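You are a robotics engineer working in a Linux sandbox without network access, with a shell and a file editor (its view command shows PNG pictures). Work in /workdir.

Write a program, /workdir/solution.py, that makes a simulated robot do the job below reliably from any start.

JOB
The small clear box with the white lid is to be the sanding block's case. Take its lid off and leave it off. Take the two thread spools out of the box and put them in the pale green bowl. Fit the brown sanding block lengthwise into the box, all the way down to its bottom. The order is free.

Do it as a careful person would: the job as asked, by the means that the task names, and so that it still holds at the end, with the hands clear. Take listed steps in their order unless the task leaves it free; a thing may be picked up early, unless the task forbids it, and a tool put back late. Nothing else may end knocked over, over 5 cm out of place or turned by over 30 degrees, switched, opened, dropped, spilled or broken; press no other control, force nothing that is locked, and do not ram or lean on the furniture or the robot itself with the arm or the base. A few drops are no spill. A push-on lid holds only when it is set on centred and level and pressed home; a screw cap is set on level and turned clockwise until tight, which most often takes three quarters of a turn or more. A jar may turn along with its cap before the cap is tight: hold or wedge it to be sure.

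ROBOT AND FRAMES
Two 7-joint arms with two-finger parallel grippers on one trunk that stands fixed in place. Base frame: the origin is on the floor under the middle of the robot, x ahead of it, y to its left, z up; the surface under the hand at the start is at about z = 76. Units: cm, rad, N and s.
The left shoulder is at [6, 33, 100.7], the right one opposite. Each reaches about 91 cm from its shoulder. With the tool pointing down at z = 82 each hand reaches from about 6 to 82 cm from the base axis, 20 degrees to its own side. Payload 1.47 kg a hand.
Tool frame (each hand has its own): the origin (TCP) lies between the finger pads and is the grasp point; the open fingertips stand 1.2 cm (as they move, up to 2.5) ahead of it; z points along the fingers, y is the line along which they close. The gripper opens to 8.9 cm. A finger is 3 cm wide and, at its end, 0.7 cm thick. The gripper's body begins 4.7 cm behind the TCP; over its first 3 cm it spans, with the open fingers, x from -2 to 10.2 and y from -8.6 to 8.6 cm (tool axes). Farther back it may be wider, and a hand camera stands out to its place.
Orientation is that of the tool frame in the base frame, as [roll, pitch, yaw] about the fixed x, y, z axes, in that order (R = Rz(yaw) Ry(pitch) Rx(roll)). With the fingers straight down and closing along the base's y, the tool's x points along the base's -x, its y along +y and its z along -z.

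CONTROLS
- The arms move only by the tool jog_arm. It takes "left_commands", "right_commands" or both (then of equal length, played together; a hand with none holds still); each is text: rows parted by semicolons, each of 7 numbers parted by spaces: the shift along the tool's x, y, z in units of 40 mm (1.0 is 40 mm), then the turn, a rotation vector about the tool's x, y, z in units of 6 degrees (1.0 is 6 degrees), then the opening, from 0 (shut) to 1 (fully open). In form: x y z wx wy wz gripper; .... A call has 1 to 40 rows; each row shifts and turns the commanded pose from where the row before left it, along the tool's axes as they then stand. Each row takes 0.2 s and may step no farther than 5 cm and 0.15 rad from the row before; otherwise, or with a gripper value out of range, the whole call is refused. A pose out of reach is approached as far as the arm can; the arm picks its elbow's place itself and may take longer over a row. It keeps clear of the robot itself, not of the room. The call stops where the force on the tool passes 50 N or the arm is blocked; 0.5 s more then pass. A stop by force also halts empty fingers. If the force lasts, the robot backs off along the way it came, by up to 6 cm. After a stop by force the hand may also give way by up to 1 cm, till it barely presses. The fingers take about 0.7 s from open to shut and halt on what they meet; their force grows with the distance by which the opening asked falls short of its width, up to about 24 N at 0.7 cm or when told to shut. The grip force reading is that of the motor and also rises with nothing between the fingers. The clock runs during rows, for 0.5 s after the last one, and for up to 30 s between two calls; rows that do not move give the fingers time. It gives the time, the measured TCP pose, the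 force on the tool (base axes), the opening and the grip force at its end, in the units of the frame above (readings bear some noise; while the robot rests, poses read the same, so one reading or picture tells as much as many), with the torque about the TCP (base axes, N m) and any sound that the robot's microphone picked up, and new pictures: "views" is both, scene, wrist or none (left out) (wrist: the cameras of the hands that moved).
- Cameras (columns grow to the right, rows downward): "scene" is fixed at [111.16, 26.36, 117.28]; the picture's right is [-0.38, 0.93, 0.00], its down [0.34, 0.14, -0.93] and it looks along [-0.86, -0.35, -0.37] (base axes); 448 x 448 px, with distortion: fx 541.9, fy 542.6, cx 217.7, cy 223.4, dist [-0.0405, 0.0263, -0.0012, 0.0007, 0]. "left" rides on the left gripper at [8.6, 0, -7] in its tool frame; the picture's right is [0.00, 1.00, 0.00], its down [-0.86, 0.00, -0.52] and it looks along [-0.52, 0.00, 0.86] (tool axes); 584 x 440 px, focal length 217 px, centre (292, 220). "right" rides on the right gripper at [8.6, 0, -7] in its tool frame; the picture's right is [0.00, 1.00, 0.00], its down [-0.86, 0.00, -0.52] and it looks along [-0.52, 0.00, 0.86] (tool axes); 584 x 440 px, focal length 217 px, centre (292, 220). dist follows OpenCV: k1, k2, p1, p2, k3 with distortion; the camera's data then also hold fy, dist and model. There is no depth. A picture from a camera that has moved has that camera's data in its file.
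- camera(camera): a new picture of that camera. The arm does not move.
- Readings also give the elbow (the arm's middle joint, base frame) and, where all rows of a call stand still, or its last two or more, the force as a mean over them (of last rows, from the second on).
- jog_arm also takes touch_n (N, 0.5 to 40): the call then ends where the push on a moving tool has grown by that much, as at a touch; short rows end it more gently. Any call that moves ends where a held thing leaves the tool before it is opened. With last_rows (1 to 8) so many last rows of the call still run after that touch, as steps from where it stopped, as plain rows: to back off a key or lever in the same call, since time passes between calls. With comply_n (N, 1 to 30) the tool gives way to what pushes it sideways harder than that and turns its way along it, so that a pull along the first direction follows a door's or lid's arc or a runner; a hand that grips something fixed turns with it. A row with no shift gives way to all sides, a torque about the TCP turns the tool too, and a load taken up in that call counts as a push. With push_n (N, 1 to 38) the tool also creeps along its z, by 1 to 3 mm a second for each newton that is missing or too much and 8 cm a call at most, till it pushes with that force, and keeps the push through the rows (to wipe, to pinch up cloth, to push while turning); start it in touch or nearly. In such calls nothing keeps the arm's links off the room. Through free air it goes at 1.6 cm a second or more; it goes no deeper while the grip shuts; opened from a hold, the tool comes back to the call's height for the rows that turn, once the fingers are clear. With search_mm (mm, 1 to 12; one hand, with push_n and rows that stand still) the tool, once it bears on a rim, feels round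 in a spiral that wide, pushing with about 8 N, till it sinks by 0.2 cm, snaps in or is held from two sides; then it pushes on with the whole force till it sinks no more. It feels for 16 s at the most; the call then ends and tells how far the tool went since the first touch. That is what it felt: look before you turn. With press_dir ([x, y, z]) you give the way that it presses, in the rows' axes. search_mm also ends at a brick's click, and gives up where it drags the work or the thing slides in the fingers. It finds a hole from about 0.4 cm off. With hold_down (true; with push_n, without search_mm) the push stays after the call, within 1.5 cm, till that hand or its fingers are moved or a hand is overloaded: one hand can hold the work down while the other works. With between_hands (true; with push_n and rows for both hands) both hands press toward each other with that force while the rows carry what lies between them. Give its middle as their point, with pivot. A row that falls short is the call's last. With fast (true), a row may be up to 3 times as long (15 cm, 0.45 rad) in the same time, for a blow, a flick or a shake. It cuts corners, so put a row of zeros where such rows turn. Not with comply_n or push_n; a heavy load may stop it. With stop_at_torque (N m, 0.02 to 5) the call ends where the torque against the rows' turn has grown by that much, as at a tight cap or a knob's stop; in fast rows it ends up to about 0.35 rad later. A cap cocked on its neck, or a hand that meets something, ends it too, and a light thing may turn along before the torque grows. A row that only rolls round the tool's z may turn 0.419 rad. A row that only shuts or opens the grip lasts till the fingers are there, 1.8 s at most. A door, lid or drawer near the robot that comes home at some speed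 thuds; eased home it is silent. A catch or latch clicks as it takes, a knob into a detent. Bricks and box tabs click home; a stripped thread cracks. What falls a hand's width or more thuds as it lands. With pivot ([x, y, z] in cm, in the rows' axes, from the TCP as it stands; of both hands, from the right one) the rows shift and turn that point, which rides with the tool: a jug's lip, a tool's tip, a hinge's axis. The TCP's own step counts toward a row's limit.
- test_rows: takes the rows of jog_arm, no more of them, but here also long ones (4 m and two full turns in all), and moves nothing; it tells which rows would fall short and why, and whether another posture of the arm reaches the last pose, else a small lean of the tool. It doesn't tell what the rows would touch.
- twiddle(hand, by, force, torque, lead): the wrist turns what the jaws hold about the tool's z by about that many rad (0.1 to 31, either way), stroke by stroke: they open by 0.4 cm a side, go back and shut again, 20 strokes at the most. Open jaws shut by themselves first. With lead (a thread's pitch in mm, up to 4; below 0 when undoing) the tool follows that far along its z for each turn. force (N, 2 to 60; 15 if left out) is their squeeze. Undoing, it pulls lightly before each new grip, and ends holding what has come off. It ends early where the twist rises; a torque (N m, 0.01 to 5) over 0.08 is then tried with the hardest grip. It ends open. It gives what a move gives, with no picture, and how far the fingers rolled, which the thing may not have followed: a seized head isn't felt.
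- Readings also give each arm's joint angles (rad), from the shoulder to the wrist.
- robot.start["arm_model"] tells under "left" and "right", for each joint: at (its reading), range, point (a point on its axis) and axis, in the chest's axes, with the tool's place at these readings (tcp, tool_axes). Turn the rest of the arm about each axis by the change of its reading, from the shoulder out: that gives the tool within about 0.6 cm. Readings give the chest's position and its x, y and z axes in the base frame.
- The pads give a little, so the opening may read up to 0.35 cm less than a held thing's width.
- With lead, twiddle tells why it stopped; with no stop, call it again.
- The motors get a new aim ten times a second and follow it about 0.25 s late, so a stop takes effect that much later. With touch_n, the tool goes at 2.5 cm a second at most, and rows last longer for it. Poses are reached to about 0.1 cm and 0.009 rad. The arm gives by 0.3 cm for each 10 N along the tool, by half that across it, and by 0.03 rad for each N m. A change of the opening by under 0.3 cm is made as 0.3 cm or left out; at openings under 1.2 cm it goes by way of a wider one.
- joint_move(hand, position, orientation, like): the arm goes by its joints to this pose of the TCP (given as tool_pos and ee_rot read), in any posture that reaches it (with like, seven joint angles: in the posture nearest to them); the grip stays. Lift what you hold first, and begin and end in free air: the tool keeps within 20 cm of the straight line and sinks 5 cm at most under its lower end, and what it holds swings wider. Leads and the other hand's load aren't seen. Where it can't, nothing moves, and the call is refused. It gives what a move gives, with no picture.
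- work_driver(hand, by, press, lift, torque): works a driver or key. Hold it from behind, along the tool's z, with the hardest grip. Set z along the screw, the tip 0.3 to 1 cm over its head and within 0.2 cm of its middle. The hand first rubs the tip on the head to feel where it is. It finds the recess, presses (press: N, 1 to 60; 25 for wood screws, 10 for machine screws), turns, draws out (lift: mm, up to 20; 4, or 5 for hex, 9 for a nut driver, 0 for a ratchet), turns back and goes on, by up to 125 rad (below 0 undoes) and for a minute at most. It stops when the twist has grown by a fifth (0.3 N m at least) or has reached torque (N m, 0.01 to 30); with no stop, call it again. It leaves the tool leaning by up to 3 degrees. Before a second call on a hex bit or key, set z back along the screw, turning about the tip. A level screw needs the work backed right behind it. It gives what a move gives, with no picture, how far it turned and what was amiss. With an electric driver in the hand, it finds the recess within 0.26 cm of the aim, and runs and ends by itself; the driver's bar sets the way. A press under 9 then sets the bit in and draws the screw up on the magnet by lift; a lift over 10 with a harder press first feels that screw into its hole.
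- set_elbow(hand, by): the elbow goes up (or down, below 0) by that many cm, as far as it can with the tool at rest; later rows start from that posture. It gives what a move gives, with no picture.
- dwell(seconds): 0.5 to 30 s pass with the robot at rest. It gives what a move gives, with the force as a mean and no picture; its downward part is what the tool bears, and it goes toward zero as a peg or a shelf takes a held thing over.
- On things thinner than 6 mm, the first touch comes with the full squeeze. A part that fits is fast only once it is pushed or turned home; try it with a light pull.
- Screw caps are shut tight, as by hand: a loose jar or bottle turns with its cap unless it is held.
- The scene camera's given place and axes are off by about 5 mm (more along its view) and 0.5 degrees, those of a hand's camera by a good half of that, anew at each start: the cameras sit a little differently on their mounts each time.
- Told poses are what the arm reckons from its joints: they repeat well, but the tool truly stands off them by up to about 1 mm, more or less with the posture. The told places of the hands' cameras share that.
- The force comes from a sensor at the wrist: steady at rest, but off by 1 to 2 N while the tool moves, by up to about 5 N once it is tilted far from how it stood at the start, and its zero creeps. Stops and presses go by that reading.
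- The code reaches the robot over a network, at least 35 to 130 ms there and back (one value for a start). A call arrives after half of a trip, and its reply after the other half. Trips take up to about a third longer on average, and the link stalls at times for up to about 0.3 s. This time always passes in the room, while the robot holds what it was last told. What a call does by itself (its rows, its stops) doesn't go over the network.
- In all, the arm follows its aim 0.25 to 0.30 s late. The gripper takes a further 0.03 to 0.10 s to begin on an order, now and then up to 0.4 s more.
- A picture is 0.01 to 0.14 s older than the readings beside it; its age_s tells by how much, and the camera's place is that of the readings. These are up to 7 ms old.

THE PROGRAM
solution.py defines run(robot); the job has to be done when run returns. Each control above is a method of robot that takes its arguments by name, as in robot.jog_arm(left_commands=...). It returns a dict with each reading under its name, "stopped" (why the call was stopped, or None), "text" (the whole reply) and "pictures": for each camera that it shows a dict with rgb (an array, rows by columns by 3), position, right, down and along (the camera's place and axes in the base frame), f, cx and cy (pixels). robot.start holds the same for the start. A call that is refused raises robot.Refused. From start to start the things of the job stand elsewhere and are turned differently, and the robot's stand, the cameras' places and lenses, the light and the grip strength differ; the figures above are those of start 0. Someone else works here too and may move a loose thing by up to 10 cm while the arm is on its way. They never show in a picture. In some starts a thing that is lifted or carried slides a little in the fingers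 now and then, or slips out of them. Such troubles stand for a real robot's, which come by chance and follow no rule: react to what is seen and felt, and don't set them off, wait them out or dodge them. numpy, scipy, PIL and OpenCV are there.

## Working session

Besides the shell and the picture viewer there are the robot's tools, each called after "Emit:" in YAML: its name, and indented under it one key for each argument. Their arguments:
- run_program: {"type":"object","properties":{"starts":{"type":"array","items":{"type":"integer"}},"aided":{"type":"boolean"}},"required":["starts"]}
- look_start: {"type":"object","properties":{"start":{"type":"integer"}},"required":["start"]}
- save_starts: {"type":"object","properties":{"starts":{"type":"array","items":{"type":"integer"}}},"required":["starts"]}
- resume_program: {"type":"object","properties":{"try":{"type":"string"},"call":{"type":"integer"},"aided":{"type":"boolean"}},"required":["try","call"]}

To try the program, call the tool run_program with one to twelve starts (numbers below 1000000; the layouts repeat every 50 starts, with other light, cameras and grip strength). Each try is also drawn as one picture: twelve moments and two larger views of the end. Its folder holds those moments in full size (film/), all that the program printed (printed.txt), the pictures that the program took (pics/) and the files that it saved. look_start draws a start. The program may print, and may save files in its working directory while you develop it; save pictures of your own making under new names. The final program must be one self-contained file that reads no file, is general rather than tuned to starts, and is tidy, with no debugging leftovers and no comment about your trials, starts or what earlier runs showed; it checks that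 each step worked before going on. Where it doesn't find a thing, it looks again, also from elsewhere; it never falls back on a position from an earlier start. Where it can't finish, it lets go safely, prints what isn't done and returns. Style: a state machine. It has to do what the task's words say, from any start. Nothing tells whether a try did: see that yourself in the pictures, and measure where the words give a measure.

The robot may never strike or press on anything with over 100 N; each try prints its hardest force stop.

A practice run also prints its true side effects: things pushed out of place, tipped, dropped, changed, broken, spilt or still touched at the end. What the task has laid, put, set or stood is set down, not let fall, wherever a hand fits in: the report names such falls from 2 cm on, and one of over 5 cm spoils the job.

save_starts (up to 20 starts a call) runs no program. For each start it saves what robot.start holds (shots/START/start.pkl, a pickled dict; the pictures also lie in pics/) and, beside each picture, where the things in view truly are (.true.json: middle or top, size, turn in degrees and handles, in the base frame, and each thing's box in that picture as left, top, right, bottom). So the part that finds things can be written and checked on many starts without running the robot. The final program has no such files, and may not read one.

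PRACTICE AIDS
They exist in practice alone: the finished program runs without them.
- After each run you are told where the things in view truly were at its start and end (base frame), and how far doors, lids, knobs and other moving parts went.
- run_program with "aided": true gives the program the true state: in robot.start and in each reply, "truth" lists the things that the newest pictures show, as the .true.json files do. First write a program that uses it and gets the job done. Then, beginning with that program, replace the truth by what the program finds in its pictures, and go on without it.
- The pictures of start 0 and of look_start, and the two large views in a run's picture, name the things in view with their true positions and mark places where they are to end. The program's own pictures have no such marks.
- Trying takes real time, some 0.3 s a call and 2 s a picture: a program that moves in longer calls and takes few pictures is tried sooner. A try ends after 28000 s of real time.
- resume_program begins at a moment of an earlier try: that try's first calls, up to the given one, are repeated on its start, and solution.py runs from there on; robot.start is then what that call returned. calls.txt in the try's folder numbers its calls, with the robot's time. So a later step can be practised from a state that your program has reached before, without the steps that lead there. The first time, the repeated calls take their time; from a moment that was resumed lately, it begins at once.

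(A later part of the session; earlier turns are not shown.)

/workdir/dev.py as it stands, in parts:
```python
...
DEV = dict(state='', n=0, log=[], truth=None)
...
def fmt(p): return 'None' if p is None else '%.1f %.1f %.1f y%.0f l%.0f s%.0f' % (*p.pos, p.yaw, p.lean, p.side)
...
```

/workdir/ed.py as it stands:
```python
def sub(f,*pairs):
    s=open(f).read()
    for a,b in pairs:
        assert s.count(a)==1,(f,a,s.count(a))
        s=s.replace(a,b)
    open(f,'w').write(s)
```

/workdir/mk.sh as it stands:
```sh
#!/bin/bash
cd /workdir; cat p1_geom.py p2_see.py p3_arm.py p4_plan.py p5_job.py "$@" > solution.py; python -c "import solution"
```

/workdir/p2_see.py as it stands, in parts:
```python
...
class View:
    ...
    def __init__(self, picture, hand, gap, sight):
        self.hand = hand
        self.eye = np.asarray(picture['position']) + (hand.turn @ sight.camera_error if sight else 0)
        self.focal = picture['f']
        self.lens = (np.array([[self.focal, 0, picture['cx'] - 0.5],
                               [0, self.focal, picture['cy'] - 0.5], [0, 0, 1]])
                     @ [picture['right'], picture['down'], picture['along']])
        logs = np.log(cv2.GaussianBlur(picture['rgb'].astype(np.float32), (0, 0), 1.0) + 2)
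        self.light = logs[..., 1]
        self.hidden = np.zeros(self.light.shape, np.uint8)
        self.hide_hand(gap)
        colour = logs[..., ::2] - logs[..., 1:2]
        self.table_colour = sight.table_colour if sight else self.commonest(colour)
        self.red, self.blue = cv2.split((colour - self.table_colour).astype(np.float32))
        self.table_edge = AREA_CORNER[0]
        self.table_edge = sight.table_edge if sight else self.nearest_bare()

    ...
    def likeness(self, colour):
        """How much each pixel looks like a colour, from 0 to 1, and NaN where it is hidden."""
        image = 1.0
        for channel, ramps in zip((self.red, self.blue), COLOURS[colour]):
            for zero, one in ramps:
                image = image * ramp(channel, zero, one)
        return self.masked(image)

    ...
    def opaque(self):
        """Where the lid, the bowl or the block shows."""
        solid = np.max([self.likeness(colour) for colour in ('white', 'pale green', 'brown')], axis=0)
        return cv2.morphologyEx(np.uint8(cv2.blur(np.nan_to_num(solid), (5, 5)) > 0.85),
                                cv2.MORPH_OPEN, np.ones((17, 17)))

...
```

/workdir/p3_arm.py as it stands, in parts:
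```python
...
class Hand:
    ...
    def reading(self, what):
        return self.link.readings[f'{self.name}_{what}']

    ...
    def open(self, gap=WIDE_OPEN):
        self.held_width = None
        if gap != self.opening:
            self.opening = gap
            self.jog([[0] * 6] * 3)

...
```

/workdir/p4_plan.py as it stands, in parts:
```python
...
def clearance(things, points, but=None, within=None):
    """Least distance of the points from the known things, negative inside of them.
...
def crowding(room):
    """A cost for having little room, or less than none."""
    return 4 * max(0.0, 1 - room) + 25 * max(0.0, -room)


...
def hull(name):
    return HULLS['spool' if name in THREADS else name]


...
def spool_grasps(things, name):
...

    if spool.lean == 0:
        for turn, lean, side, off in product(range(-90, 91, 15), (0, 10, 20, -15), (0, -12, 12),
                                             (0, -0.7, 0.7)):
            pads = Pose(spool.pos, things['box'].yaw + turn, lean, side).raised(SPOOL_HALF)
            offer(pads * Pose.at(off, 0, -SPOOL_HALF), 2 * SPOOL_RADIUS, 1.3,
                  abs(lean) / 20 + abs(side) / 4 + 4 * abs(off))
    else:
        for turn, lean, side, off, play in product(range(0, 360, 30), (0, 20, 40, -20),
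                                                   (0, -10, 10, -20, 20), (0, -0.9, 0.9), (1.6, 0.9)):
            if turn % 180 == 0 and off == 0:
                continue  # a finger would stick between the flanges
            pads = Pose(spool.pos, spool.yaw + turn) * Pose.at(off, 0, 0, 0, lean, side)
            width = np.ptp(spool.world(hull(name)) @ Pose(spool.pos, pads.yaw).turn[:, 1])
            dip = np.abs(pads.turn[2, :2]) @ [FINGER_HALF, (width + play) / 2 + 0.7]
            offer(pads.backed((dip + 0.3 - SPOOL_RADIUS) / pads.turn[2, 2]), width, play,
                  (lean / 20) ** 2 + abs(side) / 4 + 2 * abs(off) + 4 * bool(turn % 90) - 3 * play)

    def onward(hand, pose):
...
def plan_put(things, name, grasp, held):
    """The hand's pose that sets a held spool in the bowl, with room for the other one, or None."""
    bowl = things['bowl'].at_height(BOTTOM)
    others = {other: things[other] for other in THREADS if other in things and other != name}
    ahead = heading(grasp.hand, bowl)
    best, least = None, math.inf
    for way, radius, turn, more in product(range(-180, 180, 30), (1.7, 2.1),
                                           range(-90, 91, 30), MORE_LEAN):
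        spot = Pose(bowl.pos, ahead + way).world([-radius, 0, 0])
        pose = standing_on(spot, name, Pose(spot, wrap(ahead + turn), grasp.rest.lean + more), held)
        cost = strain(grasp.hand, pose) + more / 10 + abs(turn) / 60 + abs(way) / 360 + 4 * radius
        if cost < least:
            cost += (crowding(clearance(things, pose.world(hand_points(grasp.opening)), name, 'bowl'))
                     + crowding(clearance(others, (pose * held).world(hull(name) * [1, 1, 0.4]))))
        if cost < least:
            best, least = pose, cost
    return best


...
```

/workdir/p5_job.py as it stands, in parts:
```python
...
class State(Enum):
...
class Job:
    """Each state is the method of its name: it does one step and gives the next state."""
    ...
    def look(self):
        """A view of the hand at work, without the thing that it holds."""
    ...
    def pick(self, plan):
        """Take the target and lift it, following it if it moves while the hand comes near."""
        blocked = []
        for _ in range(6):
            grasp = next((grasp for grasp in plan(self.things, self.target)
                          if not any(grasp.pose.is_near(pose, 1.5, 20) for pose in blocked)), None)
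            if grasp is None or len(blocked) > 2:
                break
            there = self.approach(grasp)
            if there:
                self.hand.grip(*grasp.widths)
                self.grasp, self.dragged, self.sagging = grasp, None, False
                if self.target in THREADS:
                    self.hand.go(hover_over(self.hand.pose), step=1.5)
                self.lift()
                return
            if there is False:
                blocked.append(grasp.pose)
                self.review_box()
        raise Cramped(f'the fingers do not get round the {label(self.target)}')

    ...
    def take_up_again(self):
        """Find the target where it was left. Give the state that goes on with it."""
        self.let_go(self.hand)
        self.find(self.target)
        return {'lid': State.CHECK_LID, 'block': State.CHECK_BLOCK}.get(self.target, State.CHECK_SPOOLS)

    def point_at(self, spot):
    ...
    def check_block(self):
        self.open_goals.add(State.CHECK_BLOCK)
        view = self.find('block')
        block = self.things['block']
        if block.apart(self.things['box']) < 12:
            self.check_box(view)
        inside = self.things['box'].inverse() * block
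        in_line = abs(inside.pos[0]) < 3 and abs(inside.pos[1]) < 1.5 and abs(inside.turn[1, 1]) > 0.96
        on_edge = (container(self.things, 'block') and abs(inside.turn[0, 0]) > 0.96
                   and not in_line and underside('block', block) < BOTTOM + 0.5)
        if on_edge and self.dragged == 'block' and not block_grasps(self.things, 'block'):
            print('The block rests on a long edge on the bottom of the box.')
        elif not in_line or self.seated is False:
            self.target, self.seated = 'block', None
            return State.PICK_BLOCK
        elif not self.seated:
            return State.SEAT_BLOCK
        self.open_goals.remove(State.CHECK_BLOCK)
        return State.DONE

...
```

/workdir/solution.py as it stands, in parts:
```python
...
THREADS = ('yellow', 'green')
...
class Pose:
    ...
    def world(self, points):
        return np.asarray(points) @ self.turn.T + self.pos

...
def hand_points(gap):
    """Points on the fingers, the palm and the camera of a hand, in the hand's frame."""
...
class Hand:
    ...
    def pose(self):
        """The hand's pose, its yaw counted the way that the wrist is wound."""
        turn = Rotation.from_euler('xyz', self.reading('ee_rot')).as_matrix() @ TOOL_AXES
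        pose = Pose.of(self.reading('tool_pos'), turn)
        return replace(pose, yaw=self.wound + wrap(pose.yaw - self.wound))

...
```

```bash
cd /workdir && python - <<'E'
from ed import sub
sub('p2_see.py',
('''        self.eye = np.asarray(picture['position']) + (hand.turn @ sight.camera_error if sight else 0)
''','''        self.eye = np.add(picture['position'], hand.turn @ sight.camera_error if sight else 0)
'''),
('''[self.likeness(colour) for colour in ('white', 'pale green', 'brown')]''','''[self.likeness(name) for name in ('white', 'pale green', 'brown')]'''))
sub('p4_plan.py',
('''        for turn, lean, side, off, play in product(range(0, 360, 30), (0, 20, 40, -20),
                                                   (0, -10, 10, -20, 20), (0, -0.9, 0.9), (1.6, 0.9)):
''','''        tilts = product(range(0, 360, 30), (0, 20, 40, -20), (0, -10, 10, -20, 20))
        for (turn, lean, side), off, play in product(tilts, (0, -0.9, 0.9), (1.6, 0.9)):
'''),
('''            cost += (crowding(clearance(things, pose.world(hand_points(grasp.opening)), name, 'bowl'))
                     + crowding(clearance(others, (pose * held).world(hull(name) * [1, 1, 0.4]))))
''','''            fingers = pose.world(hand_points(grasp.opening))
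            cost += (crowding(clearance(things, fingers, name, 'bowl'))
                     + crowding(clearance(others, (pose * held).world(hull(name) * [1, 1, 0.4]))))
'''))
sub('p5_job.py',
('''        return {'lid': State.CHECK_LID, 'block': State.CHECK_BLOCK}.get(self.target, State.CHECK_SPOOLS)
''','''        if self.target in THREADS:
            return State.CHECK_SPOOLS
        return State.CHECK_LID if self.target == 'lid' else State.CHECK_BLOCK
'''),
('''        in_line = abs(inside.pos[0]) < 3 and abs(inside.pos[1]) < 1.5 and abs(inside.turn[1, 1]) > 0.96
''','''        in_line = (np.abs(inside.pos[:2]) < [3, 1.5]).all() and abs(inside.turn[1, 1]) > 0.96
'''))
E
./mk.sh && awk 'length > 100' solution.py
```

```text
            pose = Pose.at(place.pos[0] - back, place.pos[1] + aside, TABLE + height, lean=back + 11)
```

Emit:
run_program:
  starts: [110,111,112,113,114,115,116,117,118,119]

```text
start 110: the program ran to its end; ended at 240 s after 132 calls; force stops 0; side effects: none; picture: runs/043_start110/film.png
truly, at the start (base frame, cm): notions box middle [58.0, -10.0, 79.0], turned 0.0 degrees; thread spool middle [55.0, -10.0, 78.5], turned -90.0 degrees; bead bowl middle [50.8, 5.1, 78.6], turned 175.0 degrees; thread spool middle [61.0, -10.0, 78.5], turned -90.0 degrees; sanding block middle [67.4, 10.5, 77.5], turned 148.0 degrees; lid middle [58.0, -10.0, 81.9], turned 0.0 degrees
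truly, at the end (base frame, cm): notions box middle [58.5, -10.2, 79.0], turned 1.0 degrees; thread spool middle [49.6, 5.8, 78.5], turned -32.0 degrees; bead bowl middle [50.8, 5.1, 78.6], turned 175.0 degrees; thread spool middle [52.7, 4.4, 78.5], turned -111.0 degrees; sanding block middle [58.6, -10.2, 78.6], turned -179.0 degrees; lid middle [57.9, -29.9, 77.8], turned 0.0 degrees; sponge middle [71.0, -67.5, 77.6]
truly, parts that move: first clamp jaw turns from 0 (shut) to 34 (open) degrees: -0 at the start, -0 to -0 on the way, -0 at the end; second clamp jaw turns from 0 (shut) to 34 (open) degrees: -0 at the start, -0 to -0 on the way, -0 at the end; third clamp jaw turns from 0 (shut) to 34 (open) degrees: -0 at the start, -0 to -0 on the way, -0 at the end; fourth clamp jaw turns from 0 (shut) to 34 (open) degrees: -0 at the start, -0 to -0 on the way, -0 at the end; fifth clamp jaw turns from 0 (shut) to 34 (open) degrees: -0 at the start, -0 to -0 on the way, -0 at the end; glue stick slides from 0 (shut) to 60 (open) mm: 0 at the start, 0 to 0 on the way, 0 at the end
Done: the lid off the box; both spools in the bowl; the block down in the box

start 111: the program ran to its end; ended at 236 s after 130 calls; force stops 0; side effects: none; picture: runs/043_start111/film.png
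truly, at the start (base frame, cm): notions box middle [53.0, -10.0, 79.0], turned 0.0 degrees; thread spool middle [50.0, -10.0, 78.5], turned -90.0 degrees; bead bowl middle [45.8, 19.4, 78.6], turned -162.0 degrees; thread spool middle [56.0, -10.0, 78.5], turned -90.0 degrees; sanding block middle [54.5, 4.3, 77.5], turned -141.0 degrees; lid middle [53.0, -10.0, 81.9], turned 0.0 degrees; spring clamp middle [64.3, 25.5, 76.5], turned -75.0 degrees; glue stick middle [72.3, -29.9, 77.4], slid to 0.0 (shut 0.0, open 6.0); fifth clamp jaw middle [65.5, 26.2, 76.5], turned to -0.0 degrees (shut 0.0, open 34.0)
truly, at the end (base frame, cm): notions box middle [53.2, -10.3, 79.0], turned 0.0 degrees; thread spool middle [44.6, 19.8, 78.5], turned -30.0 degrees; bead bowl middle [45.8, 19.4, 78.6], turned -162.0 degrees; thread spool middle [47.6, 18.7, 78.5], turned -118.0 degrees; sanding block middle [53.2, -10.3, 78.6], turned -180.0 degrees; lid middle [53.6, -29.5, 77.8], turned 0.0 degrees; third clamp jaw middle [64.8, 38.4, 76.5], turned to -0.0 degrees (shut 0.0, open 34.0); spring clamp middle [65.6, 37.3, 76.5], turned 22.0 degrees; spring clamp middle [66.3, 32.0, 76.5], turned -24.0 degrees; spring clamp middle [64.3, 25.5, 76.5], turned -75.0 degrees; fifth clamp jaw middle [65.5, 26.2, 76.5], turned to -0.0 degrees (shut 0.0, open 34.0)
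truly, parts that move: glue stick slides from 0 (shut) to 60 (open) mm: 0 at the start, 0 to 0 on the way, 0 at the end; fifth clamp jaw turns from 0 (shut) to 34 (open) degrees: -0 at the start, -0 to -0 on the way, -0 at the end; first clamp jaw turns from 0 (shut) to 34 (open) degrees: -0 at the start, -0 to -0 on the way, -0 at the end; second clamp jaw turns from 0 (shut) to 34 (open) degrees: -0 at the start, -0 to -0 on the way, -0 at the end; third clamp jaw turns from 0 (shut) to 34 (open) degrees: -0 at the start, -0 to -0 on the way, -0 at the end; fourth clamp jaw turns from 0 (shut) to 34 (open) degrees: -0 at the start, -0 to -0 on the way, -0 at the end
Done: the lid off the box; both spools in the bowl; the block down in the box

start 112: the program ran to its end; ended at 232 s after 130 calls; force stops 0; side effects: none; picture: runs/043_start112/film.png
truly, at the start (base frame, cm): notions box middle [58.0, -10.0, 79.0], turned 0.0 degrees; bead bowl middle [54.9, 26.7, 78.6], turned 172.0 degrees; sanding block middle [65.1, 11.8, 77.5], turned -76.0 degrees; lid middle [58.0, -10.0, 81.9], turned 0.0 degrees; spring clamp middle [69.3, 25.5, 76.5], turned -75.0 degrees; fifth clamp jaw middle [70.5, 26.2, 76.5], turned to -0.0 degrees (shut 0.0, open 34.0); spring clamp middle [71.3, 32.0, 76.5], turned -24.0 degrees; fourth clamp jaw middle [71.5, 33.3, 76.5], turned to -0.0 degrees (shut 0.0, open 34.0); spring clamp middle [70.6, 37.3, 76.5], turned 22.0 degrees; third clamp jaw middle [69.8, 38.4, 76.5], turned to -0.0 degrees (shut 0.0, open 34.0)
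truly, at the end (base frame, cm): notions box middle [58.3, -10.0, 79.0], turned 1.0 degrees; thread spool middle [53.5, 26.8, 78.5], turned -97.0 degrees; bead bowl middle [54.9, 26.7, 78.6], turned 172.0 degrees; thread spool middle [56.8, 26.5, 78.5], turned -108.0 degrees; sanding block middle [58.4, -10.0, 78.6], turned 1.0 degrees; lid middle [57.9, -30.1, 77.8], turned 0.0 degrees
truly, parts that move: fifth clamp jaw turns from 0 (shut) to 34 (open) degrees: -0 at the start, -0 to -0 on the way, -0 at the end; fourth clamp jaw turns from 0 (shut) to 34 (open) degrees: -0 at the start, -0 to -0 on the way, -0 at the end; third clamp jaw turns from 0 (shut) to 34 (open) degrees: -0 at the start, -0 to -0 on the way, -0 at the end; first clamp jaw turns from 0 (shut) to 34 (open) degrees: -0 at the start, -0 to -0 on the way, -0 at the end; second clamp jaw turns from 0 (shut) to 34 (open) degrees: -0 at the start, -0 to -0 on the way, -0 at the end; glue stick slides from 0 (shut) to 60 (open) mm: 0 at the start, 0 to 0 on the way, 0 at the end
Done: the lid off the box; both spools in the bowl; the block down in the box

start 113: the program ran to its end; ended at 244 s after 136 calls; force stops 0; side effects: none; picture: runs/043_start113/film.png
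truly, at the start (base frame, cm): notions box middle [58.0, -5.0, 79.0], turned 0.0 degrees; thread spool middle [55.0, -5.0, 78.5], turned -90.0 degrees; bead bowl middle [57.6, 10.5, 78.6], turned -62.0 degrees; thread spool middle [61.0, -5.0, 78.5], turned -90.0 degrees; sanding block middle [72.2, 9.5, 77.5], turned 80.0 degrees; lid middle [58.0, -5.0, 81.9], turned 0.0 degrees; glue stick middle [77.3, -24.9, 77.4], slid to 0.0 (shut 0.0, open 6.0)
truly, at the end (base frame, cm): notions box middle [58.5, -4.9, 79.0], turned 0.0 degrees; thread spool middle [56.3, 11.0, 78.5], turned -114.0 degrees; bead bowl middle [57.6, 10.5, 78.6], turned -62.0 degrees; thread spool middle [59.4, 9.6, 78.5], turned -114.0 degrees; sanding block middle [58.6, -4.9, 78.6], turned 0.0 degrees; lid middle [57.6, -24.0, 77.8], turned 0.0 degrees; third clamp jaw middle [69.8, 43.4, 76.5], turned to -0.0 degrees (shut 0.0, open 34.0); spring clamp middle [71.2, 47.9, 76.5], turned -12.0 degrees; spring clamp middle [70.6, 42.3, 76.5], turned 22.0 degrees; sponge middle [71.0, -62.5, 77.6]; spring clamp middle [71.3, 37.0, 76.5], turned -24.0 degrees; fourth clamp jaw middle [71.5, 38.3, 76.5], turned to -0.0 degrees (shut 0.0, open 34.0); spring clamp middle [69.3, 30.5, 76.5], turned -75.0 degrees
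truly, parts that move: glue stick slides from 0 (shut) to 60 (open) mm: 0 at the start, 0 to 0 on the way, 0 at the end; third clamp jaw turns from 0 (shut) to 34 (open) degrees: -0 at the start, -0 to -0 on the way, -0 at the end; first clamp jaw turns from 0 (shut) to 34 (open) degrees: -0 at the start, -0 to -0 on the way, -0 at the end; second clamp jaw turns from 0 (shut) to 34 (open) degrees: -0 at the start, -0 to -0 on the way, -0 at the end; fourth clamp jaw turns from 0 (shut) to 34 (open) degrees: -0 at the start, -0 to -0 on the way, -0 at the end; fifth clamp jaw turns from 0 (shut) to 34 (open) degrees: -0 at the start, -0 to -0 on the way, -0 at the end
Done: the lid off the box; both spools in the bowl; the block down in the box

start 114: the program ran to its end; ended at 246 s after 132 calls; force stops 0; side effects: none; picture: runs/043_start114/film.png
truly, at the start (base frame, cm): notions box middle [63.0, -10.0, 79.0], turned 0.0 degrees; thread spool middle [60.0, -10.0, 78.5], turned -90.0 degrees; bead bowl middle [60.1, 33.6, 78.6], turned 65.0 degrees; thread spool middle [66.0, -10.0, 78.5], turned -90.0 degrees; sanding block middle [67.3, 12.3, 77.5], turned 171.0 degrees; lid middle [63.0, -10.0, 81.9], turned 0.0 degrees; spring clamp middle [74.3, 25.5, 76.5], turned -75.0 degrees
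truly, at the end (base frame, cm): notions box middle [63.5, -9.8, 79.0], turned 1.0 degrees; thread spool middle [58.6, 33.8, 78.5], turned 0.0 degrees; bead bowl middle [60.1, 33.6, 78.6], turned 65.0 degrees; thread spool middle [62.0, 33.5, 78.5], turned -14.0 degrees; sanding block middle [63.6, -9.8, 78.6], turned -179.0 degrees; lid middle [63.8, -29.9, 77.8], turned 0.0 degrees; first clamp jaw middle [75.4, 49.1, 76.5], turned to -0.0 degrees (shut 0.0, open 34.0)
truly, parts that move: first clamp jaw turns from 0 (shut) to 34 (open) degrees: -0 at the start, -0 to -0 on the way, -0 at the end; third clamp jaw turns from 0 (shut) to 34 (open) degrees: -0 at the start, -0 to -0 on the way, -0 at the end; fourth clamp jaw turns from 0 (shut) to 34 (open) degrees: -0 at the start, -0 to -0 on the way, -0 at the end; second clamp jaw turns from 0 (shut) to 34 (open) degrees: -0 at the start, -0 to -0 on the way, -0 at the end; fifth clamp jaw turns from 0 (shut) to 34 (open) degrees: -0 at the start, -0 to -0 on the way, -0 at the end; glue stick slides from 0 (shut) to 60 (open) mm: 0 at the start, 0 to 0 on the way, 0 at the end
Done: the lid off the box; both spools in the bowl; the block down in the box

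start 115: the program ran to its end; ended at 261 s after 137 calls; force stops 0; side effects: none; picture: runs/043_start115/film.png
truly, at the start (base frame, cm): notions box middle [58.0, -15.0, 79.0], turned 0.0 degrees; thread spool middle [55.0, -15.0, 78.5], turned -90.0 degrees; bead bowl middle [51.2, 24.9, 78.6], turned 46.0 degrees; thread spool middle [61.0, -15.0, 78.5], turned -90.0 degrees; sanding block middle [46.6, 1.0, 77.5], turned -116.0 degrees; lid middle [58.0, -15.0, 81.9], turned 0.0 degrees; spring clamp middle [69.3, 20.5, 76.5], turned -75.0 degrees; fifth clamp jaw middle [70.5, 21.1, 76.5], turned to -0.0 degrees (shut 0.0, open 34.0); spring clamp middle [71.3, 27.0, 76.5], turned -24.0 degrees; fourth clamp jaw middle [71.5, 28.3, 76.5], turned to -0.0 degrees (shut 0.0, open 34.0); spring clamp middle [70.6, 32.3, 76.5], turned 22.0 degrees; third clamp jaw middle [69.8, 33.4, 76.5], turned to -0.0 degrees (shut 0.0, open 34.0); spring clamp middle [71.2, 37.9, 76.5], turned -12.0 degrees
truly, at the end (base frame, cm): notions box middle [58.4, -15.1, 79.0], turned 1.0 degrees; thread spool middle [49.8, 25.3, 78.5], turned -101.0 degrees; bead bowl middle [51.2, 24.9, 78.6], turned 46.0 degrees; thread spool middle [53.1, 24.4, 78.5], turned -12.0 degrees; sanding block middle [58.5, -15.1, 78.6], turned -179.0 degrees; lid middle [58.1, -33.9, 77.8], turned 0.0 degrees; third clamp jaw middle [69.8, 33.4, 76.5], turned to -0.0 degrees (shut 0.0, open 34.0); spring clamp middle [70.6, 32.3, 76.5], turned 22.0 degrees
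truly, parts that move: fifth clamp jaw turns from 0 (shut) to 34 (open) degrees: -0 at the start, -0 to -0 on the way, -0 at the end; fourth clamp jaw turns from 0 (shut) to 34 (open) degrees: -0 at the start, -0 to -0 on the way, -0 at the end; third clamp jaw turns from 0 (shut) to 34 (open) degrees: -0 at the start, -0 to -0 on the way, -0 at the end; first clamp jaw turns from 0 (shut) to 34 (open) degrees: -0 at the start, -0 to -0 on the way, -0 at the end; second clamp jaw turns from 0 (shut) to 34 (open) degrees: -0 at the start, -0 to -0 on the way, -0 at the end; glue stick slides from 0 (shut) to 60 (open) mm: 0 at the start, 0 to 0 on the way, 0 at the end
Done: the lid off the box; both spools in the bowl; the block down in the box

start 116: the program ran to its end; ended at 253 s after 132 calls; force stops 0; side effects: none; picture: runs/043_start116/film.png
truly, at the start (base frame, cm): notions box middle [53.0, -15.0, 79.0], turned 0.0 degrees; thread spool middle [50.0, -15.0, 78.5], turned -90.0 degrees; bead bowl middle [43.9, 9.2, 78.6], turned 110.0 degrees; thread spool middle [56.0, -15.0, 78.5], turned -90.0 degrees; sanding block middle [61.2, -3.3, 77.5], turned 91.0 degrees; lid middle [53.0, -15.0, 81.9], turned 0.0 degrees; glue stick middle [72.3, -34.9, 77.4], slid to 0.0 (shut 0.0, open 6.0); spring clamp middle [64.3, 20.5, 76.5], turned -75.0 degrees; fifth clamp jaw middle [65.5, 21.2, 76.5], turned to -0.0 degrees (shut 0.0, open 34.0); glue gun middle [83.6, -38.2, 77.4], turned 6.0 degrees; glue gun trigger middle [81.6, -37.7, 77.4], turned to -0.0 degrees (shut 0.0, open 17.0); spring clamp middle [66.3, 27.0, 76.5], turned -24.0 degrees; fourth clamp jaw middle [66.5, 28.3, 76.5], turned to -0.0 degrees (shut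 0.0, open 34.0); spring clamp middle [65.6, 32.3, 76.5], turned 22.0 degrees; third clamp jaw middle [64.8, 33.4, 76.5], turned to -0.0 degrees (shut 0.0, open 34.0); clear ruler middle [87.3, -24.7, 76.3], turned -85.0 degrees
truly, at the end (base frame, cm): notions box middle [53.4, -15.2, 79.0], turned 0.0 degrees; thread spool middle [42.5, 9.8, 78.5], turned -33.0 degrees; bead bowl middle [43.9, 9.2, 78.6], turned 110.0 degrees; thread spool middle [45.8, 8.8, 78.5], turned -103.0 degrees; sanding block middle [53.5, -15.2, 78.6], turned -180.0 degrees; lid middle [53.8, -33.9, 77.8], turned 0.0 degrees; first clamp jaw middle [65.4, 44.1, 76.5], turned to -0.0 degrees (shut 0.0, open 34.0); spring clamp middle [66.0, 42.8, 76.5], turned 10.0 degrees; second clamp jaw middle [66.2, 39.3, 76.5], turned to -0.0 degrees (shut 0.0, open 34.0); spring clamp middle [66.2, 37.9, 76.5], turned -12.0 degrees; third clamp jaw middle [64.8, 33.4, 76.5], turned to -0.0 degrees (shut 0.0, open 34.0); spring clamp middle [65.6, 32.3, 76.5], turned 22.0 degrees; wire wreath ring middle [73.0, 58.0, 76.7], turned -78.0 degrees; fourth clamp jaw middle [66.5, 28.3, 76.5], turned to -0.0 degrees (shut 0.0, open 34.0); spring clamp middle [66.3, 27.0, 76.5], turned -24.0 degrees
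truly, parts that move: glue stick slides from 0 (shut) to 60 (open) mm: 0 at the start, 0 to 0 on the way, 0 at the end; fifth clamp jaw turns from 0 (shut) to 34 (open) degrees: -0 at the start, -0 to -0 on the way, -0 at the end; glue gun trigger turns from 0 (shut) to 17 (open) degrees: -0 at the start, -0 to -0 on the way, -0 at the end; fourth clamp jaw turns from 0 (shut) to 34 (open) degrees: -0 at the start, -0 to -0 on the way, -0 at the end; third clamp jaw turns from 0 (shut) to 34 (open) degrees: -0 at the start, -0 to -0 on the way, -0 at the end; first clamp jaw turns from 0 (shut) to 34 (open) degrees: -0 at the start, -0 to -0 on the way, -0 at the end; second clamp jaw turns from 0 (shut) to 34 (open) degrees: -0 at the start, -0 to -0 on the way, -0 at the end
Done: the lid off the box; both spools in the bowl; the block down in the box

start 117: the program ran to its end; ended at 260 s after 141 calls; force stops 0; side effects: none; picture: runs/043_start117/film.png
truly, at the start (base frame, cm): notions box middle [58.0, -5.0, 79.0], turned 0.0 degrees; bead bowl middle [46.8, 32.1, 78.6], turned -104.0 degrees; sanding block middle [65.5, 19.8, 77.5], turned -107.0 degrees; lid middle [58.0, -5.0, 81.9], turned 0.0 degrees; spring clamp middle [69.3, 30.5, 76.5], turned -75.0 degrees; fifth clamp jaw middle [70.5, 31.1, 76.5], turned to -0.0 degrees (shut 0.0, open 34.0)
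truly, at the end (base frame, cm): notions box middle [58.5, -5.3, 79.0], turned 1.0 degrees; thread spool middle [45.4, 32.1, 78.5], turned -2.0 degrees; bead bowl middle [46.8, 32.1, 78.6], turned -104.0 degrees; thread spool middle [48.5, 32.0, 78.5], turned -3.0 degrees; sanding block middle [58.6, -5.3, 78.6], turned -179.0 degrees; lid middle [57.9, -23.9, 77.8], turned 0.0 degrees; spring clamp middle [71.3, 37.0, 76.5], turned -24.0 degrees; spring clamp middle [69.3, 30.5, 76.5], turned -75.0 degrees
truly, parts that move: fifth clamp jaw turns from 0 (shut) to 34 (open) degrees: -0 at the start, -0 to -0 on the way, -0 at the end; third clamp jaw turns from 0 (shut) to 34 (open) degrees: -0 at the start, -0 to -0 on the way, -0 at the end; first clamp jaw turns from 0 (shut) to 34 (open) degrees: -0 at the start, -0 to -0 on the way, -0 at the end; second clamp jaw turns from 0 (shut) to 34 (open) degrees: -0 at the start, -0 to -0 on the way, -0 at the end; fourth clamp jaw turns from 0 (shut) to 34 (open) degrees: -0 at the start, -0 to -0 on the way, -0 at the end; glue stick slides from 0 (shut) to 60 (open) mm: 0 at the start, 0 to 0 on the way, 0 at the end
Done: the lid off the box; both spools in the bowl; the block down in the box

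start 118: the program ran to its end; ended at 245 s after 131 calls; force stops 0; side effects: none; picture: runs/043_start118/film.png
truly, at the start (base frame, cm): notions box middle [53.0, -15.0, 79.0], turned 0.0 degrees; thread spool middle [50.0, -15.0, 78.5], turned -90.0 degrees; bead bowl middle [46.1, 18.9, 78.6], turned 158.0 degrees; thread spool middle [56.0, -15.0, 78.5], turned -90.0 degrees; sanding block middle [65.7, 9.1, 77.5], turned -168.0 degrees; lid middle [53.0, -15.0, 81.9], turned 0.0 degrees; spring clamp middle [64.3, 20.5, 76.5], turned -75.0 degrees; fifth clamp jaw middle [65.5, 21.2, 76.5], turned to -0.0 degrees (shut 0.0, open 34.0); glue stick middle [72.3, -34.9, 77.4], slid to 0.0 (shut 0.0, open 6.0); spring clamp middle [66.3, 27.0, 76.5], turned -24.0 degrees
truly, at the end (base frame, cm): notions box middle [53.4, -14.7, 79.0], turned 0.0 degrees; thread spool middle [47.2, 20.5, 78.5], turned -128.0 degrees; bead bowl middle [46.1, 18.9, 78.6], turned 158.0 degrees; thread spool middle [45.0, 17.8, 78.5], turned -37.0 degrees; sanding block middle [53.5, -14.7, 78.6], turned 180.0 degrees; lid middle [51.9, -33.9, 77.8], turned 0.0 degrees; first clamp jaw middle [65.4, 44.1, 76.5], turned to -0.0 degrees (shut 0.0, open 34.0); spring clamp middle [66.0, 42.8, 76.5], turned 10.0 degrees; second clamp jaw middle [66.2, 39.3, 76.5], turned to -0.0 degrees (shut 0.0, open 34.0); spring clamp middle [66.2, 37.9, 76.5], turned -12.0 degrees; third clamp jaw middle [64.8, 33.4, 76.5], turned to -0.0 degrees (shut 0.0, open 34.0); spring clamp middle [65.6, 32.3, 76.5], turned 22.0 degrees; wire wreath ring middle [73.0, 58.0, 76.7], turned -78.0 degrees; fourth clamp jaw middle [66.5, 28.3, 76.5], turned to -0.0 degrees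 (shut 0.0, open 34.0); spring clamp middle [66.3, 27.0, 76.5], turned -24.0 degrees
truly, parts that move: fifth clamp jaw turns from 0 (shut) to 34 (open) degrees: -0 at the start, -0 to -0 on the way, -0 at the end; glue stick slides from 0 (shut) to 60 (open) mm: 0 at the start, 0 to 0 on the way, 0 at the end; first clamp jaw turns from 0 (shut) to 34 (open) degrees: -0 at the start, -0 to -0 on the way, -0 at the end; second clamp jaw turns from 0 (shut) to 34 (open) degrees: -0 at the start, -0 to -0 on the way, -0 at the end; third clamp jaw turns from 0 (shut) to 34 (open) degrees: -0 at the start, -0 to -0 on the way, -0 at the end; fourth clamp jaw turns from 0 (shut) to 34 (open) degrees: -0 at the start, -0 to -0 on the way, -0 at the end
Done: the lid off the box; both spools in the bowl; the block down in the box

start 119: the program ran to its end; ended at 285 s after 151 calls; force stops 0; side effects: scrap tub/cap is still touched; picture: runs/043_start119/film.png
truly, at the start (base frame, cm): notions box middle [53.0, -10.0, 79.0], turned 0.0 degrees; thread spool middle [50.0, -10.0, 78.5], turned -90.0 degrees; bead bowl middle [41.8, 23.1, 78.6], turned -18.0 degrees; thread spool middle [56.0, -10.0, 78.5], turned -90.0 degrees; sanding block middle [61.0, 3.4, 77.5], turned -119.0 degrees; lid middle [53.0, -10.0, 81.9], turned 0.0 degrees; spring clamp middle [64.3, 25.5, 76.5], turned -75.0 degrees; fifth clamp jaw middle [65.5, 26.2, 76.5], turned to -0.0 degrees (shut 0.0, open 34.0); spring clamp middle [66.3, 32.0, 76.5], turned -24.0 degrees; glue stick middle [72.3, -29.9, 77.4], slid to 0.0 (shut 0.0, open 6.0); fourth clamp jaw middle [66.5, 33.3, 76.5], turned to -0.0 degrees (shut 0.0, open 34.0); spring clamp middle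 [65.6, 37.3, 76.5], turned 22.0 degrees; third clamp jaw middle [64.8, 38.4, 76.5], turned to -0.0 degrees (shut 0.0, open 34.0)
truly, at the end (base frame, cm): notions box middle [53.4, -9.5, 79.0], turned 5.0 degrees; thread spool middle [40.4, 23.5, 78.5], turned -15.0 degrees; bead bowl middle [42.0, 23.1, 78.6], turned -18.0 degrees; thread spool middle [43.9, 22.6, 78.5], turned -104.0 degrees; sanding block middle [53.3, -9.5, 78.6], turned -175.0 degrees; lid middle [42.3, -45.3, 101.6], turned 0.0 degrees; first clamp jaw middle [65.4, 49.1, 76.5], turned to -0.0 degrees (shut 0.0, open 34.0); spring clamp middle [66.0, 47.8, 76.5], turned 10.0 degrees; second clamp jaw middle [66.2, 44.3, 76.5], turned to -0.0 degrees (shut 0.0, open 34.0); spring clamp middle [66.2, 42.9, 76.5], turned -12.0 degrees; third clamp jaw middle [64.8, 38.4, 76.5], turned to -0.0 degrees (shut 0.0, open 34.0); spring clamp middle [65.6, 37.3, 76.5], turned 22.0 degrees; fourth clamp jaw middle [66.5, 33.3, 76.5], turned to -0.0 degrees (shut 0.0, open 34.0); spring clamp middle [66.3, 32.0, 76.5], turned -24.0 degrees; spring clamp middle [64.3, 25.5, 76.5], turned -75.0 degrees; fifth clamp jaw middle [65.5, 26.2, 76.5], turned to -0.0 degrees (shut 0.0, open 34.0)
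truly, parts that move: fifth clamp jaw turns from 0 (shut) to 34 (open) degrees: -0 at the start, -0 to -0 on the way, -0 at the end; glue stick slides from 0 (shut) to 60 (open) mm: 0 at the start, 0 to 0 on the way, 0 at the end; fourth clamp jaw turns from 0 (shut) to 34 (open) degrees: -0 at the start, -0 to -0 on the way, -0 at the end; third clamp jaw turns from 0 (shut) to 34 (open) degrees: -0 at the start, -0 to -0 on the way, -0 at the end; first clamp jaw turns from 0 (shut) to 34 (open) degrees: -0 at the start, -0 to -0 on the way, -0 at the end; second clamp jaw turns from 0 (shut) to 34 (open) degrees: -0 at the start, -0 to -0 on the way, -0 at the end
PARK_LID: the right hand lost what it held
Done: the lid off the box; both spools in the bowl; the block down in the box
```

```bash
cd /workdir && sed -n 22,42p runs/043_start119/calls.txt | cut -c1-120; ls runs/043_start119/film runs/043_start119/pics | head -40 | tr '\n' ' '
```

```text
22 50.1 s jog_arm
23 51.4 s jog_arm
24 51.5 s camera
25 53.6 s jog_arm
26 54.8 s jog_arm
27 57.6 s jog_arm
28 59.3 s jog_arm
29 61.9 s jog_arm
30 63.1 s jog_arm
31 65.5 s jog_arm
32 66.8 s jog_arm
33 68.3 s jog_arm
34 69.3 s jog_arm
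35 70.8 s jog_arm
36 72.8 s jog_arm
37 74.8 s jog_arm
38 77.7 s jog_arm
39 79.9 s jog_arm
40 80.0 s camera
41 83.1 s jog_arm
42 83.1 s camera
runs/043_start119/film: 00_0s.png 01_19s.png 02_39s.png 03_58s.png 04_75s.png 05_94s.png 06_120s.png 07_146s.png 08_172s.png 09_205s.png 10_243s.png 11_285s.png  runs/043_start119/pics: 000_left.json 000_left.png 000_right.json 000_right.png 000_scene.json 000_scene.png 006_left.json 006_left.png 009_left.json 009_left.png 011_right.json 011_right.png 015_left.json 015_left.png 019_right.json 019_right.png 023_right.json 023_right.png 025_right.json 025_right.png 032_right.json 032_right.png 053_left.json 053_left.png 055_left.json 
```

```bash
cd /workdir && cat > dev_x.py <<'E'

def run(robot):
    job = Job(robot); DEV['job'] = job
    for h in job.hands.values(): h.wound = 0
    r = job.hands['right']; r.opening = 0.0
    print(fmt(r.pose), r.gap, r.reading('ft_force'), r.reading('wrist_torque'), robot.start.get('stopped'))
    def see():
        v = r.look(); print(r.gap, [(o['centre'], o['yaw'], o['tilt']) for o in v.truth if o['name'] == 'lid'], r.reading('ft_force'), r.reading('wrist_torque'))
    see()
    for g in (1.3, 2.0, 3.0, 4.0):
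        r.open(g); see()
E
./mk.sh dev.py dev_x.py
```

```text
(no output)
```

Emit:
resume_program:
  try: "043_start119"
  call: 33
  aided: true

```text
start 119: the program ran to its end; ended at 75 s after 9 calls; force stops 0; side effects: scrap tub is still touched; picture: runs/044_start119/film.png
truly, at the start (base frame, cm): notions box middle [53.0, -10.0, 79.0], turned 0.0 degrees; thread spool middle [50.0, -10.0, 78.5], turned -90.0 degrees; bead bowl middle [41.8, 23.1, 78.6], turned -18.0 degrees; thread spool middle [56.0, -10.0, 78.5], turned -90.0 degrees; sanding block middle [61.0, 3.4, 77.5], turned -119.0 degrees; lid middle [53.0, -10.0, 81.9], turned 0.0 degrees; spring clamp middle [64.3, 25.5, 76.5], turned -75.0 degrees; fifth clamp jaw middle [65.5, 26.2, 76.5], turned to -0.0 degrees (shut 0.0, open 34.0); spring clamp middle [66.3, 32.0, 76.5], turned -24.0 degrees; glue stick middle [72.3, -29.9, 77.4], slid to 0.0 (shut 0.0, open 6.0); fourth clamp jaw middle [66.5, 33.3, 76.5], turned to -0.0 degrees (shut 0.0, open 34.0); spring clamp middle [65.6, 37.3, 76.5], turned 22.0 degrees; third clamp jaw middle [64.8, 38.4, 76.5], turned to -0.0 degrees (shut 0.0, open 34.0)
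truly, at the end (base frame, cm): notions box middle [53.1, -10.0, 79.0], turned 0.0 degrees; thread spool middle [50.1, -10.0, 78.5], turned -90.0 degrees; bead bowl middle [41.8, 23.1, 78.6], turned -18.0 degrees; thread spool middle [56.1, -10.0, 78.5], turned -90.0 degrees; sanding block middle [61.0, 3.4, 77.5], turned -119.0 degrees; lid middle [55.5, -19.4, 76.8], turned 6.0 degrees; glue stick middle [72.3, -29.9, 77.4], slid to 0.0 (shut 0.0, open 6.0); glue gun middle [83.6, -33.2, 77.4], turned 6.0 degrees; spring clamp middle [64.3, 25.5, 76.5], turned -75.0 degrees; clear ruler middle [87.3, -19.7, 76.3], turned -85.0 degrees; fifth clamp jaw middle [65.5, 26.2, 76.5], turned to -0.0 degrees (shut 0.0, open 34.0)
truly, parts that move: fifth clamp jaw turns from 0 (shut) to 34 (open) degrees: -0 at the start, -0 to -0 on the way, -0 at the end; glue stick slides from 0 (shut) to 60 (open) mm: 0 at the start, 0 to 0 on the way, 0 at the end; fourth clamp jaw turns from 0 (shut) to 34 (open) degrees: -0 at the start, -0 to -0 on the way, -0 at the end; third clamp jaw turns from 0 (shut) to 34 (open) degrees: -0 at the start, -0 to -0 on the way, -0 at the end; first clamp jaw turns from 0 (shut) to 34 (open) degrees: -0 at the start, -0 to -0 on the way, -0 at the end; second clamp jaw turns from 0 (shut) to 34 (open) degrees: -0 at the start, -0 to -0 on the way, -0 at the end; glue gun trigger turns from 0 (shut) to 17 (open) degrees: -0 at the start, -0 to -0 on the way, -0 at the end
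51.5 -34.5 86.0 y0 l-0 s8 1.28 [0.1, -0.1, -0.4] [0.05, 0.02, 0.01] None
1.28 [([55.5, -19.4, 76.8], 6.0, 180)] [0.1, -0.1, -0.4] [0.05, 0.02, 0.01]
1.28 [([55.5, -19.4, 76.8], 6.0, 180)] [0.1, -0.2, -0.3] [0.04, 0.02, 0.02]
1.99 [([55.5, -19.4, 76.8], 6.0, 180)] [0.2, 0.0, -0.3] [0.03, 0.03, 0.02]
3.0 [([55.5, -19.4, 76.8], 6.0, 180)] [0.1, -0.1, -0.3] [0.04, 0.02, 0.01]
3.99 [([55.5, -19.4, 76.8], 6.0, 180)] [0.2, -0.1, -0.4] [0.03, 0.03, 0.02]
```

```bash
cd /workdir && wc -l p*.py && cat p3_arm.py
```

```text
  167 p1_geom.py
  443 p2_see.py
    5 p2_stub.py
  128 p3_arm.py
  293 p4_plan.py
  569 p5_job.py
    6 pics.py
    9 pm.py
 1620 total
# ------------------------------------------------------------------------------- hands

class Link:
    """The robot, with its newest readings."""

    def __init__(self, robot):
        self.robot = robot
        self.readings = robot.start

    def jog(self, **arguments):
        try:
            self.readings = self.robot.jog_arm(**arguments)
        except self.robot.Refused as refusal:
            raise Setback(f'a move was refused: {refusal}') from refusal
        return self.readings['stopped']


class Hand:
    """One arm with its gripper and its camera."""

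    def __init__(self, link, name):
        self.link = link
        self.name = name
        self.opening = WIDE_OPEN
        self.held_width = None
        self.sight = None
        self.home = Pose.at(40, 50 * SIDES[name], 104)
        self.wound = SIDES[name] * math.degrees(self.reading('joint angles')[6])

    def reading(self, what):
        return self.link.readings[f'{self.name}_{what}']

    @property
    def pose(self):
        """The hand's pose, its yaw counted the way that the wrist is wound."""
        turn = Rotation.from_euler('xyz', self.reading('ee_rot')).as_matrix() @ TOOL_AXES
        pose = Pose.of(self.reading('tool_pos'), turn)
        return replace(pose, yaw=self.wound + wrap(pose.yaw - self.wound))

    @property
    def gap(self):
        return self.reading('finger_gap')

    def rows(self, goal, step):
        start = self.pose
        first = np.array([start.yaw, start.lean, start.side])
        swing = np.array([wrap(goal.yaw), goal.lean, goal.side]) - first
        shift = goal.pos - start.pos
        self.wound = first[0] + swing[0] / 2
        count = max(1, math.ceil(np.linalg.norm(shift) / step),
                    math.ceil(np.linalg.norm(swing) / 7.0))
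        path = [Pose(start.pos + t * shift, *(first + t * swing))
                for t in np.linspace(0, 1, count + 1)]
        rows = []
        for a, b in zip(path, path[1:]):
            turn = Rotation.from_matrix(a.turn.T @ b.turn).as_rotvec(degrees=True)
            rows.append([*(TOOL_AXES @ a.local(b.pos) / 4), *(TOOL_AXES @ turn / 6)])
        return rows

    def jog(self, rows, **options):
        grip = min(1.0, self.opening / WIDE_OPEN)
        text = '; '.join(' '.join(f'{value:.5f}' for value in (*row, grip)) for row in rows)
        stopped = self.link.jog(**{f'{self.name}_commands': text}, **options)
        if self.held_width is not None and self.gap < 0.4 * self.held_width:
            self.held_width = None
            raise Setback(f'the {self.name} hand lost what it held')
        return stopped

    def go(self, goal, step=3.5, touch=None):
        """Move in a straight line, step cm a row. Tell whether a touch ended the move."""
        options = {} if touch is None else {'touch_n': touch}
        for _ in range(5):
            rows = self.rows(goal, step)
            stopped = self.jog(rows[:40], **options)
            if stopped and 'left the tool' not in stopped:
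                if touch is None:
                    raise Setback(f'the {self.name} hand met something')
                return True
            if not stopped and len(rows) <= 40 and self.pose.is_near(goal):
                return False
        raise Setback(f'the {self.name} hand fell short of its goal')

    def travel(self, goal, height=TRAVEL_HEIGHT):
        """Go to a pose over the top of the things on the table."""
        if self.pose.apart(goal) < 2 and abs(self.pose.yaw - goal.yaw) < 15:
            self.go(goal)
            return
        if self.pose.pos[2] < height - 0.5:
            self.go(self.pose.at_height(height), step=2)
        self.go(goal.at_height(max(height, goal.pos[2])))
        if goal.pos[2] < height:
            self.go(goal, step=2)

    def lower(self, goal, beyond=1.0, up=(0, 0, 1)):
        """Sink until a touch. Give the height over the goal there, or None for no touch."""
        def height():
            return (self.pose.pos - goal.pos) @ up

        touched = height() > 1.2 and self.go(goal.shifted(np.multiply(up, 1.2)), step=0.5, touch=4)
        if touched or self.go(goal.shifted(np.multiply(up, -beyond)), step=0.15, touch=3):
            return height()
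        return None

    def open(self, gap=WIDE_OPEN):
        self.held_width = None
        if gap != self.opening:
            self.opening = gap
            self.jog([[0] * 6] * 3)

    def grip(self, least, most):
        """Shut the fingers on a thing whose width is in this range, once they have felt it."""
        for opening in (max(0.0, least - 0.2), 0.0):
            self.open(opening)
            if not least < (gap := self.gap) < most:
                self.release()
                raise Setback(f'the {self.name} fingers stopped at {gap:.1f} cm')
        self.held_width = self.gap

    def release(self, margin=1.0):
        """Open a little, but so far that no spool stays caught by its flanges."""
        width = max(self.gap, 2 * SPOOL_RADIUS) if self.gap > 0.6 else 0.3
        self.open(min(WIDE_OPEN, width + margin))

    def look(self):
        picture = self.link.robot.camera(camera=self.name)['pictures'][self.name]
        return View(picture, self.pose, self.gap, self.sight)
```

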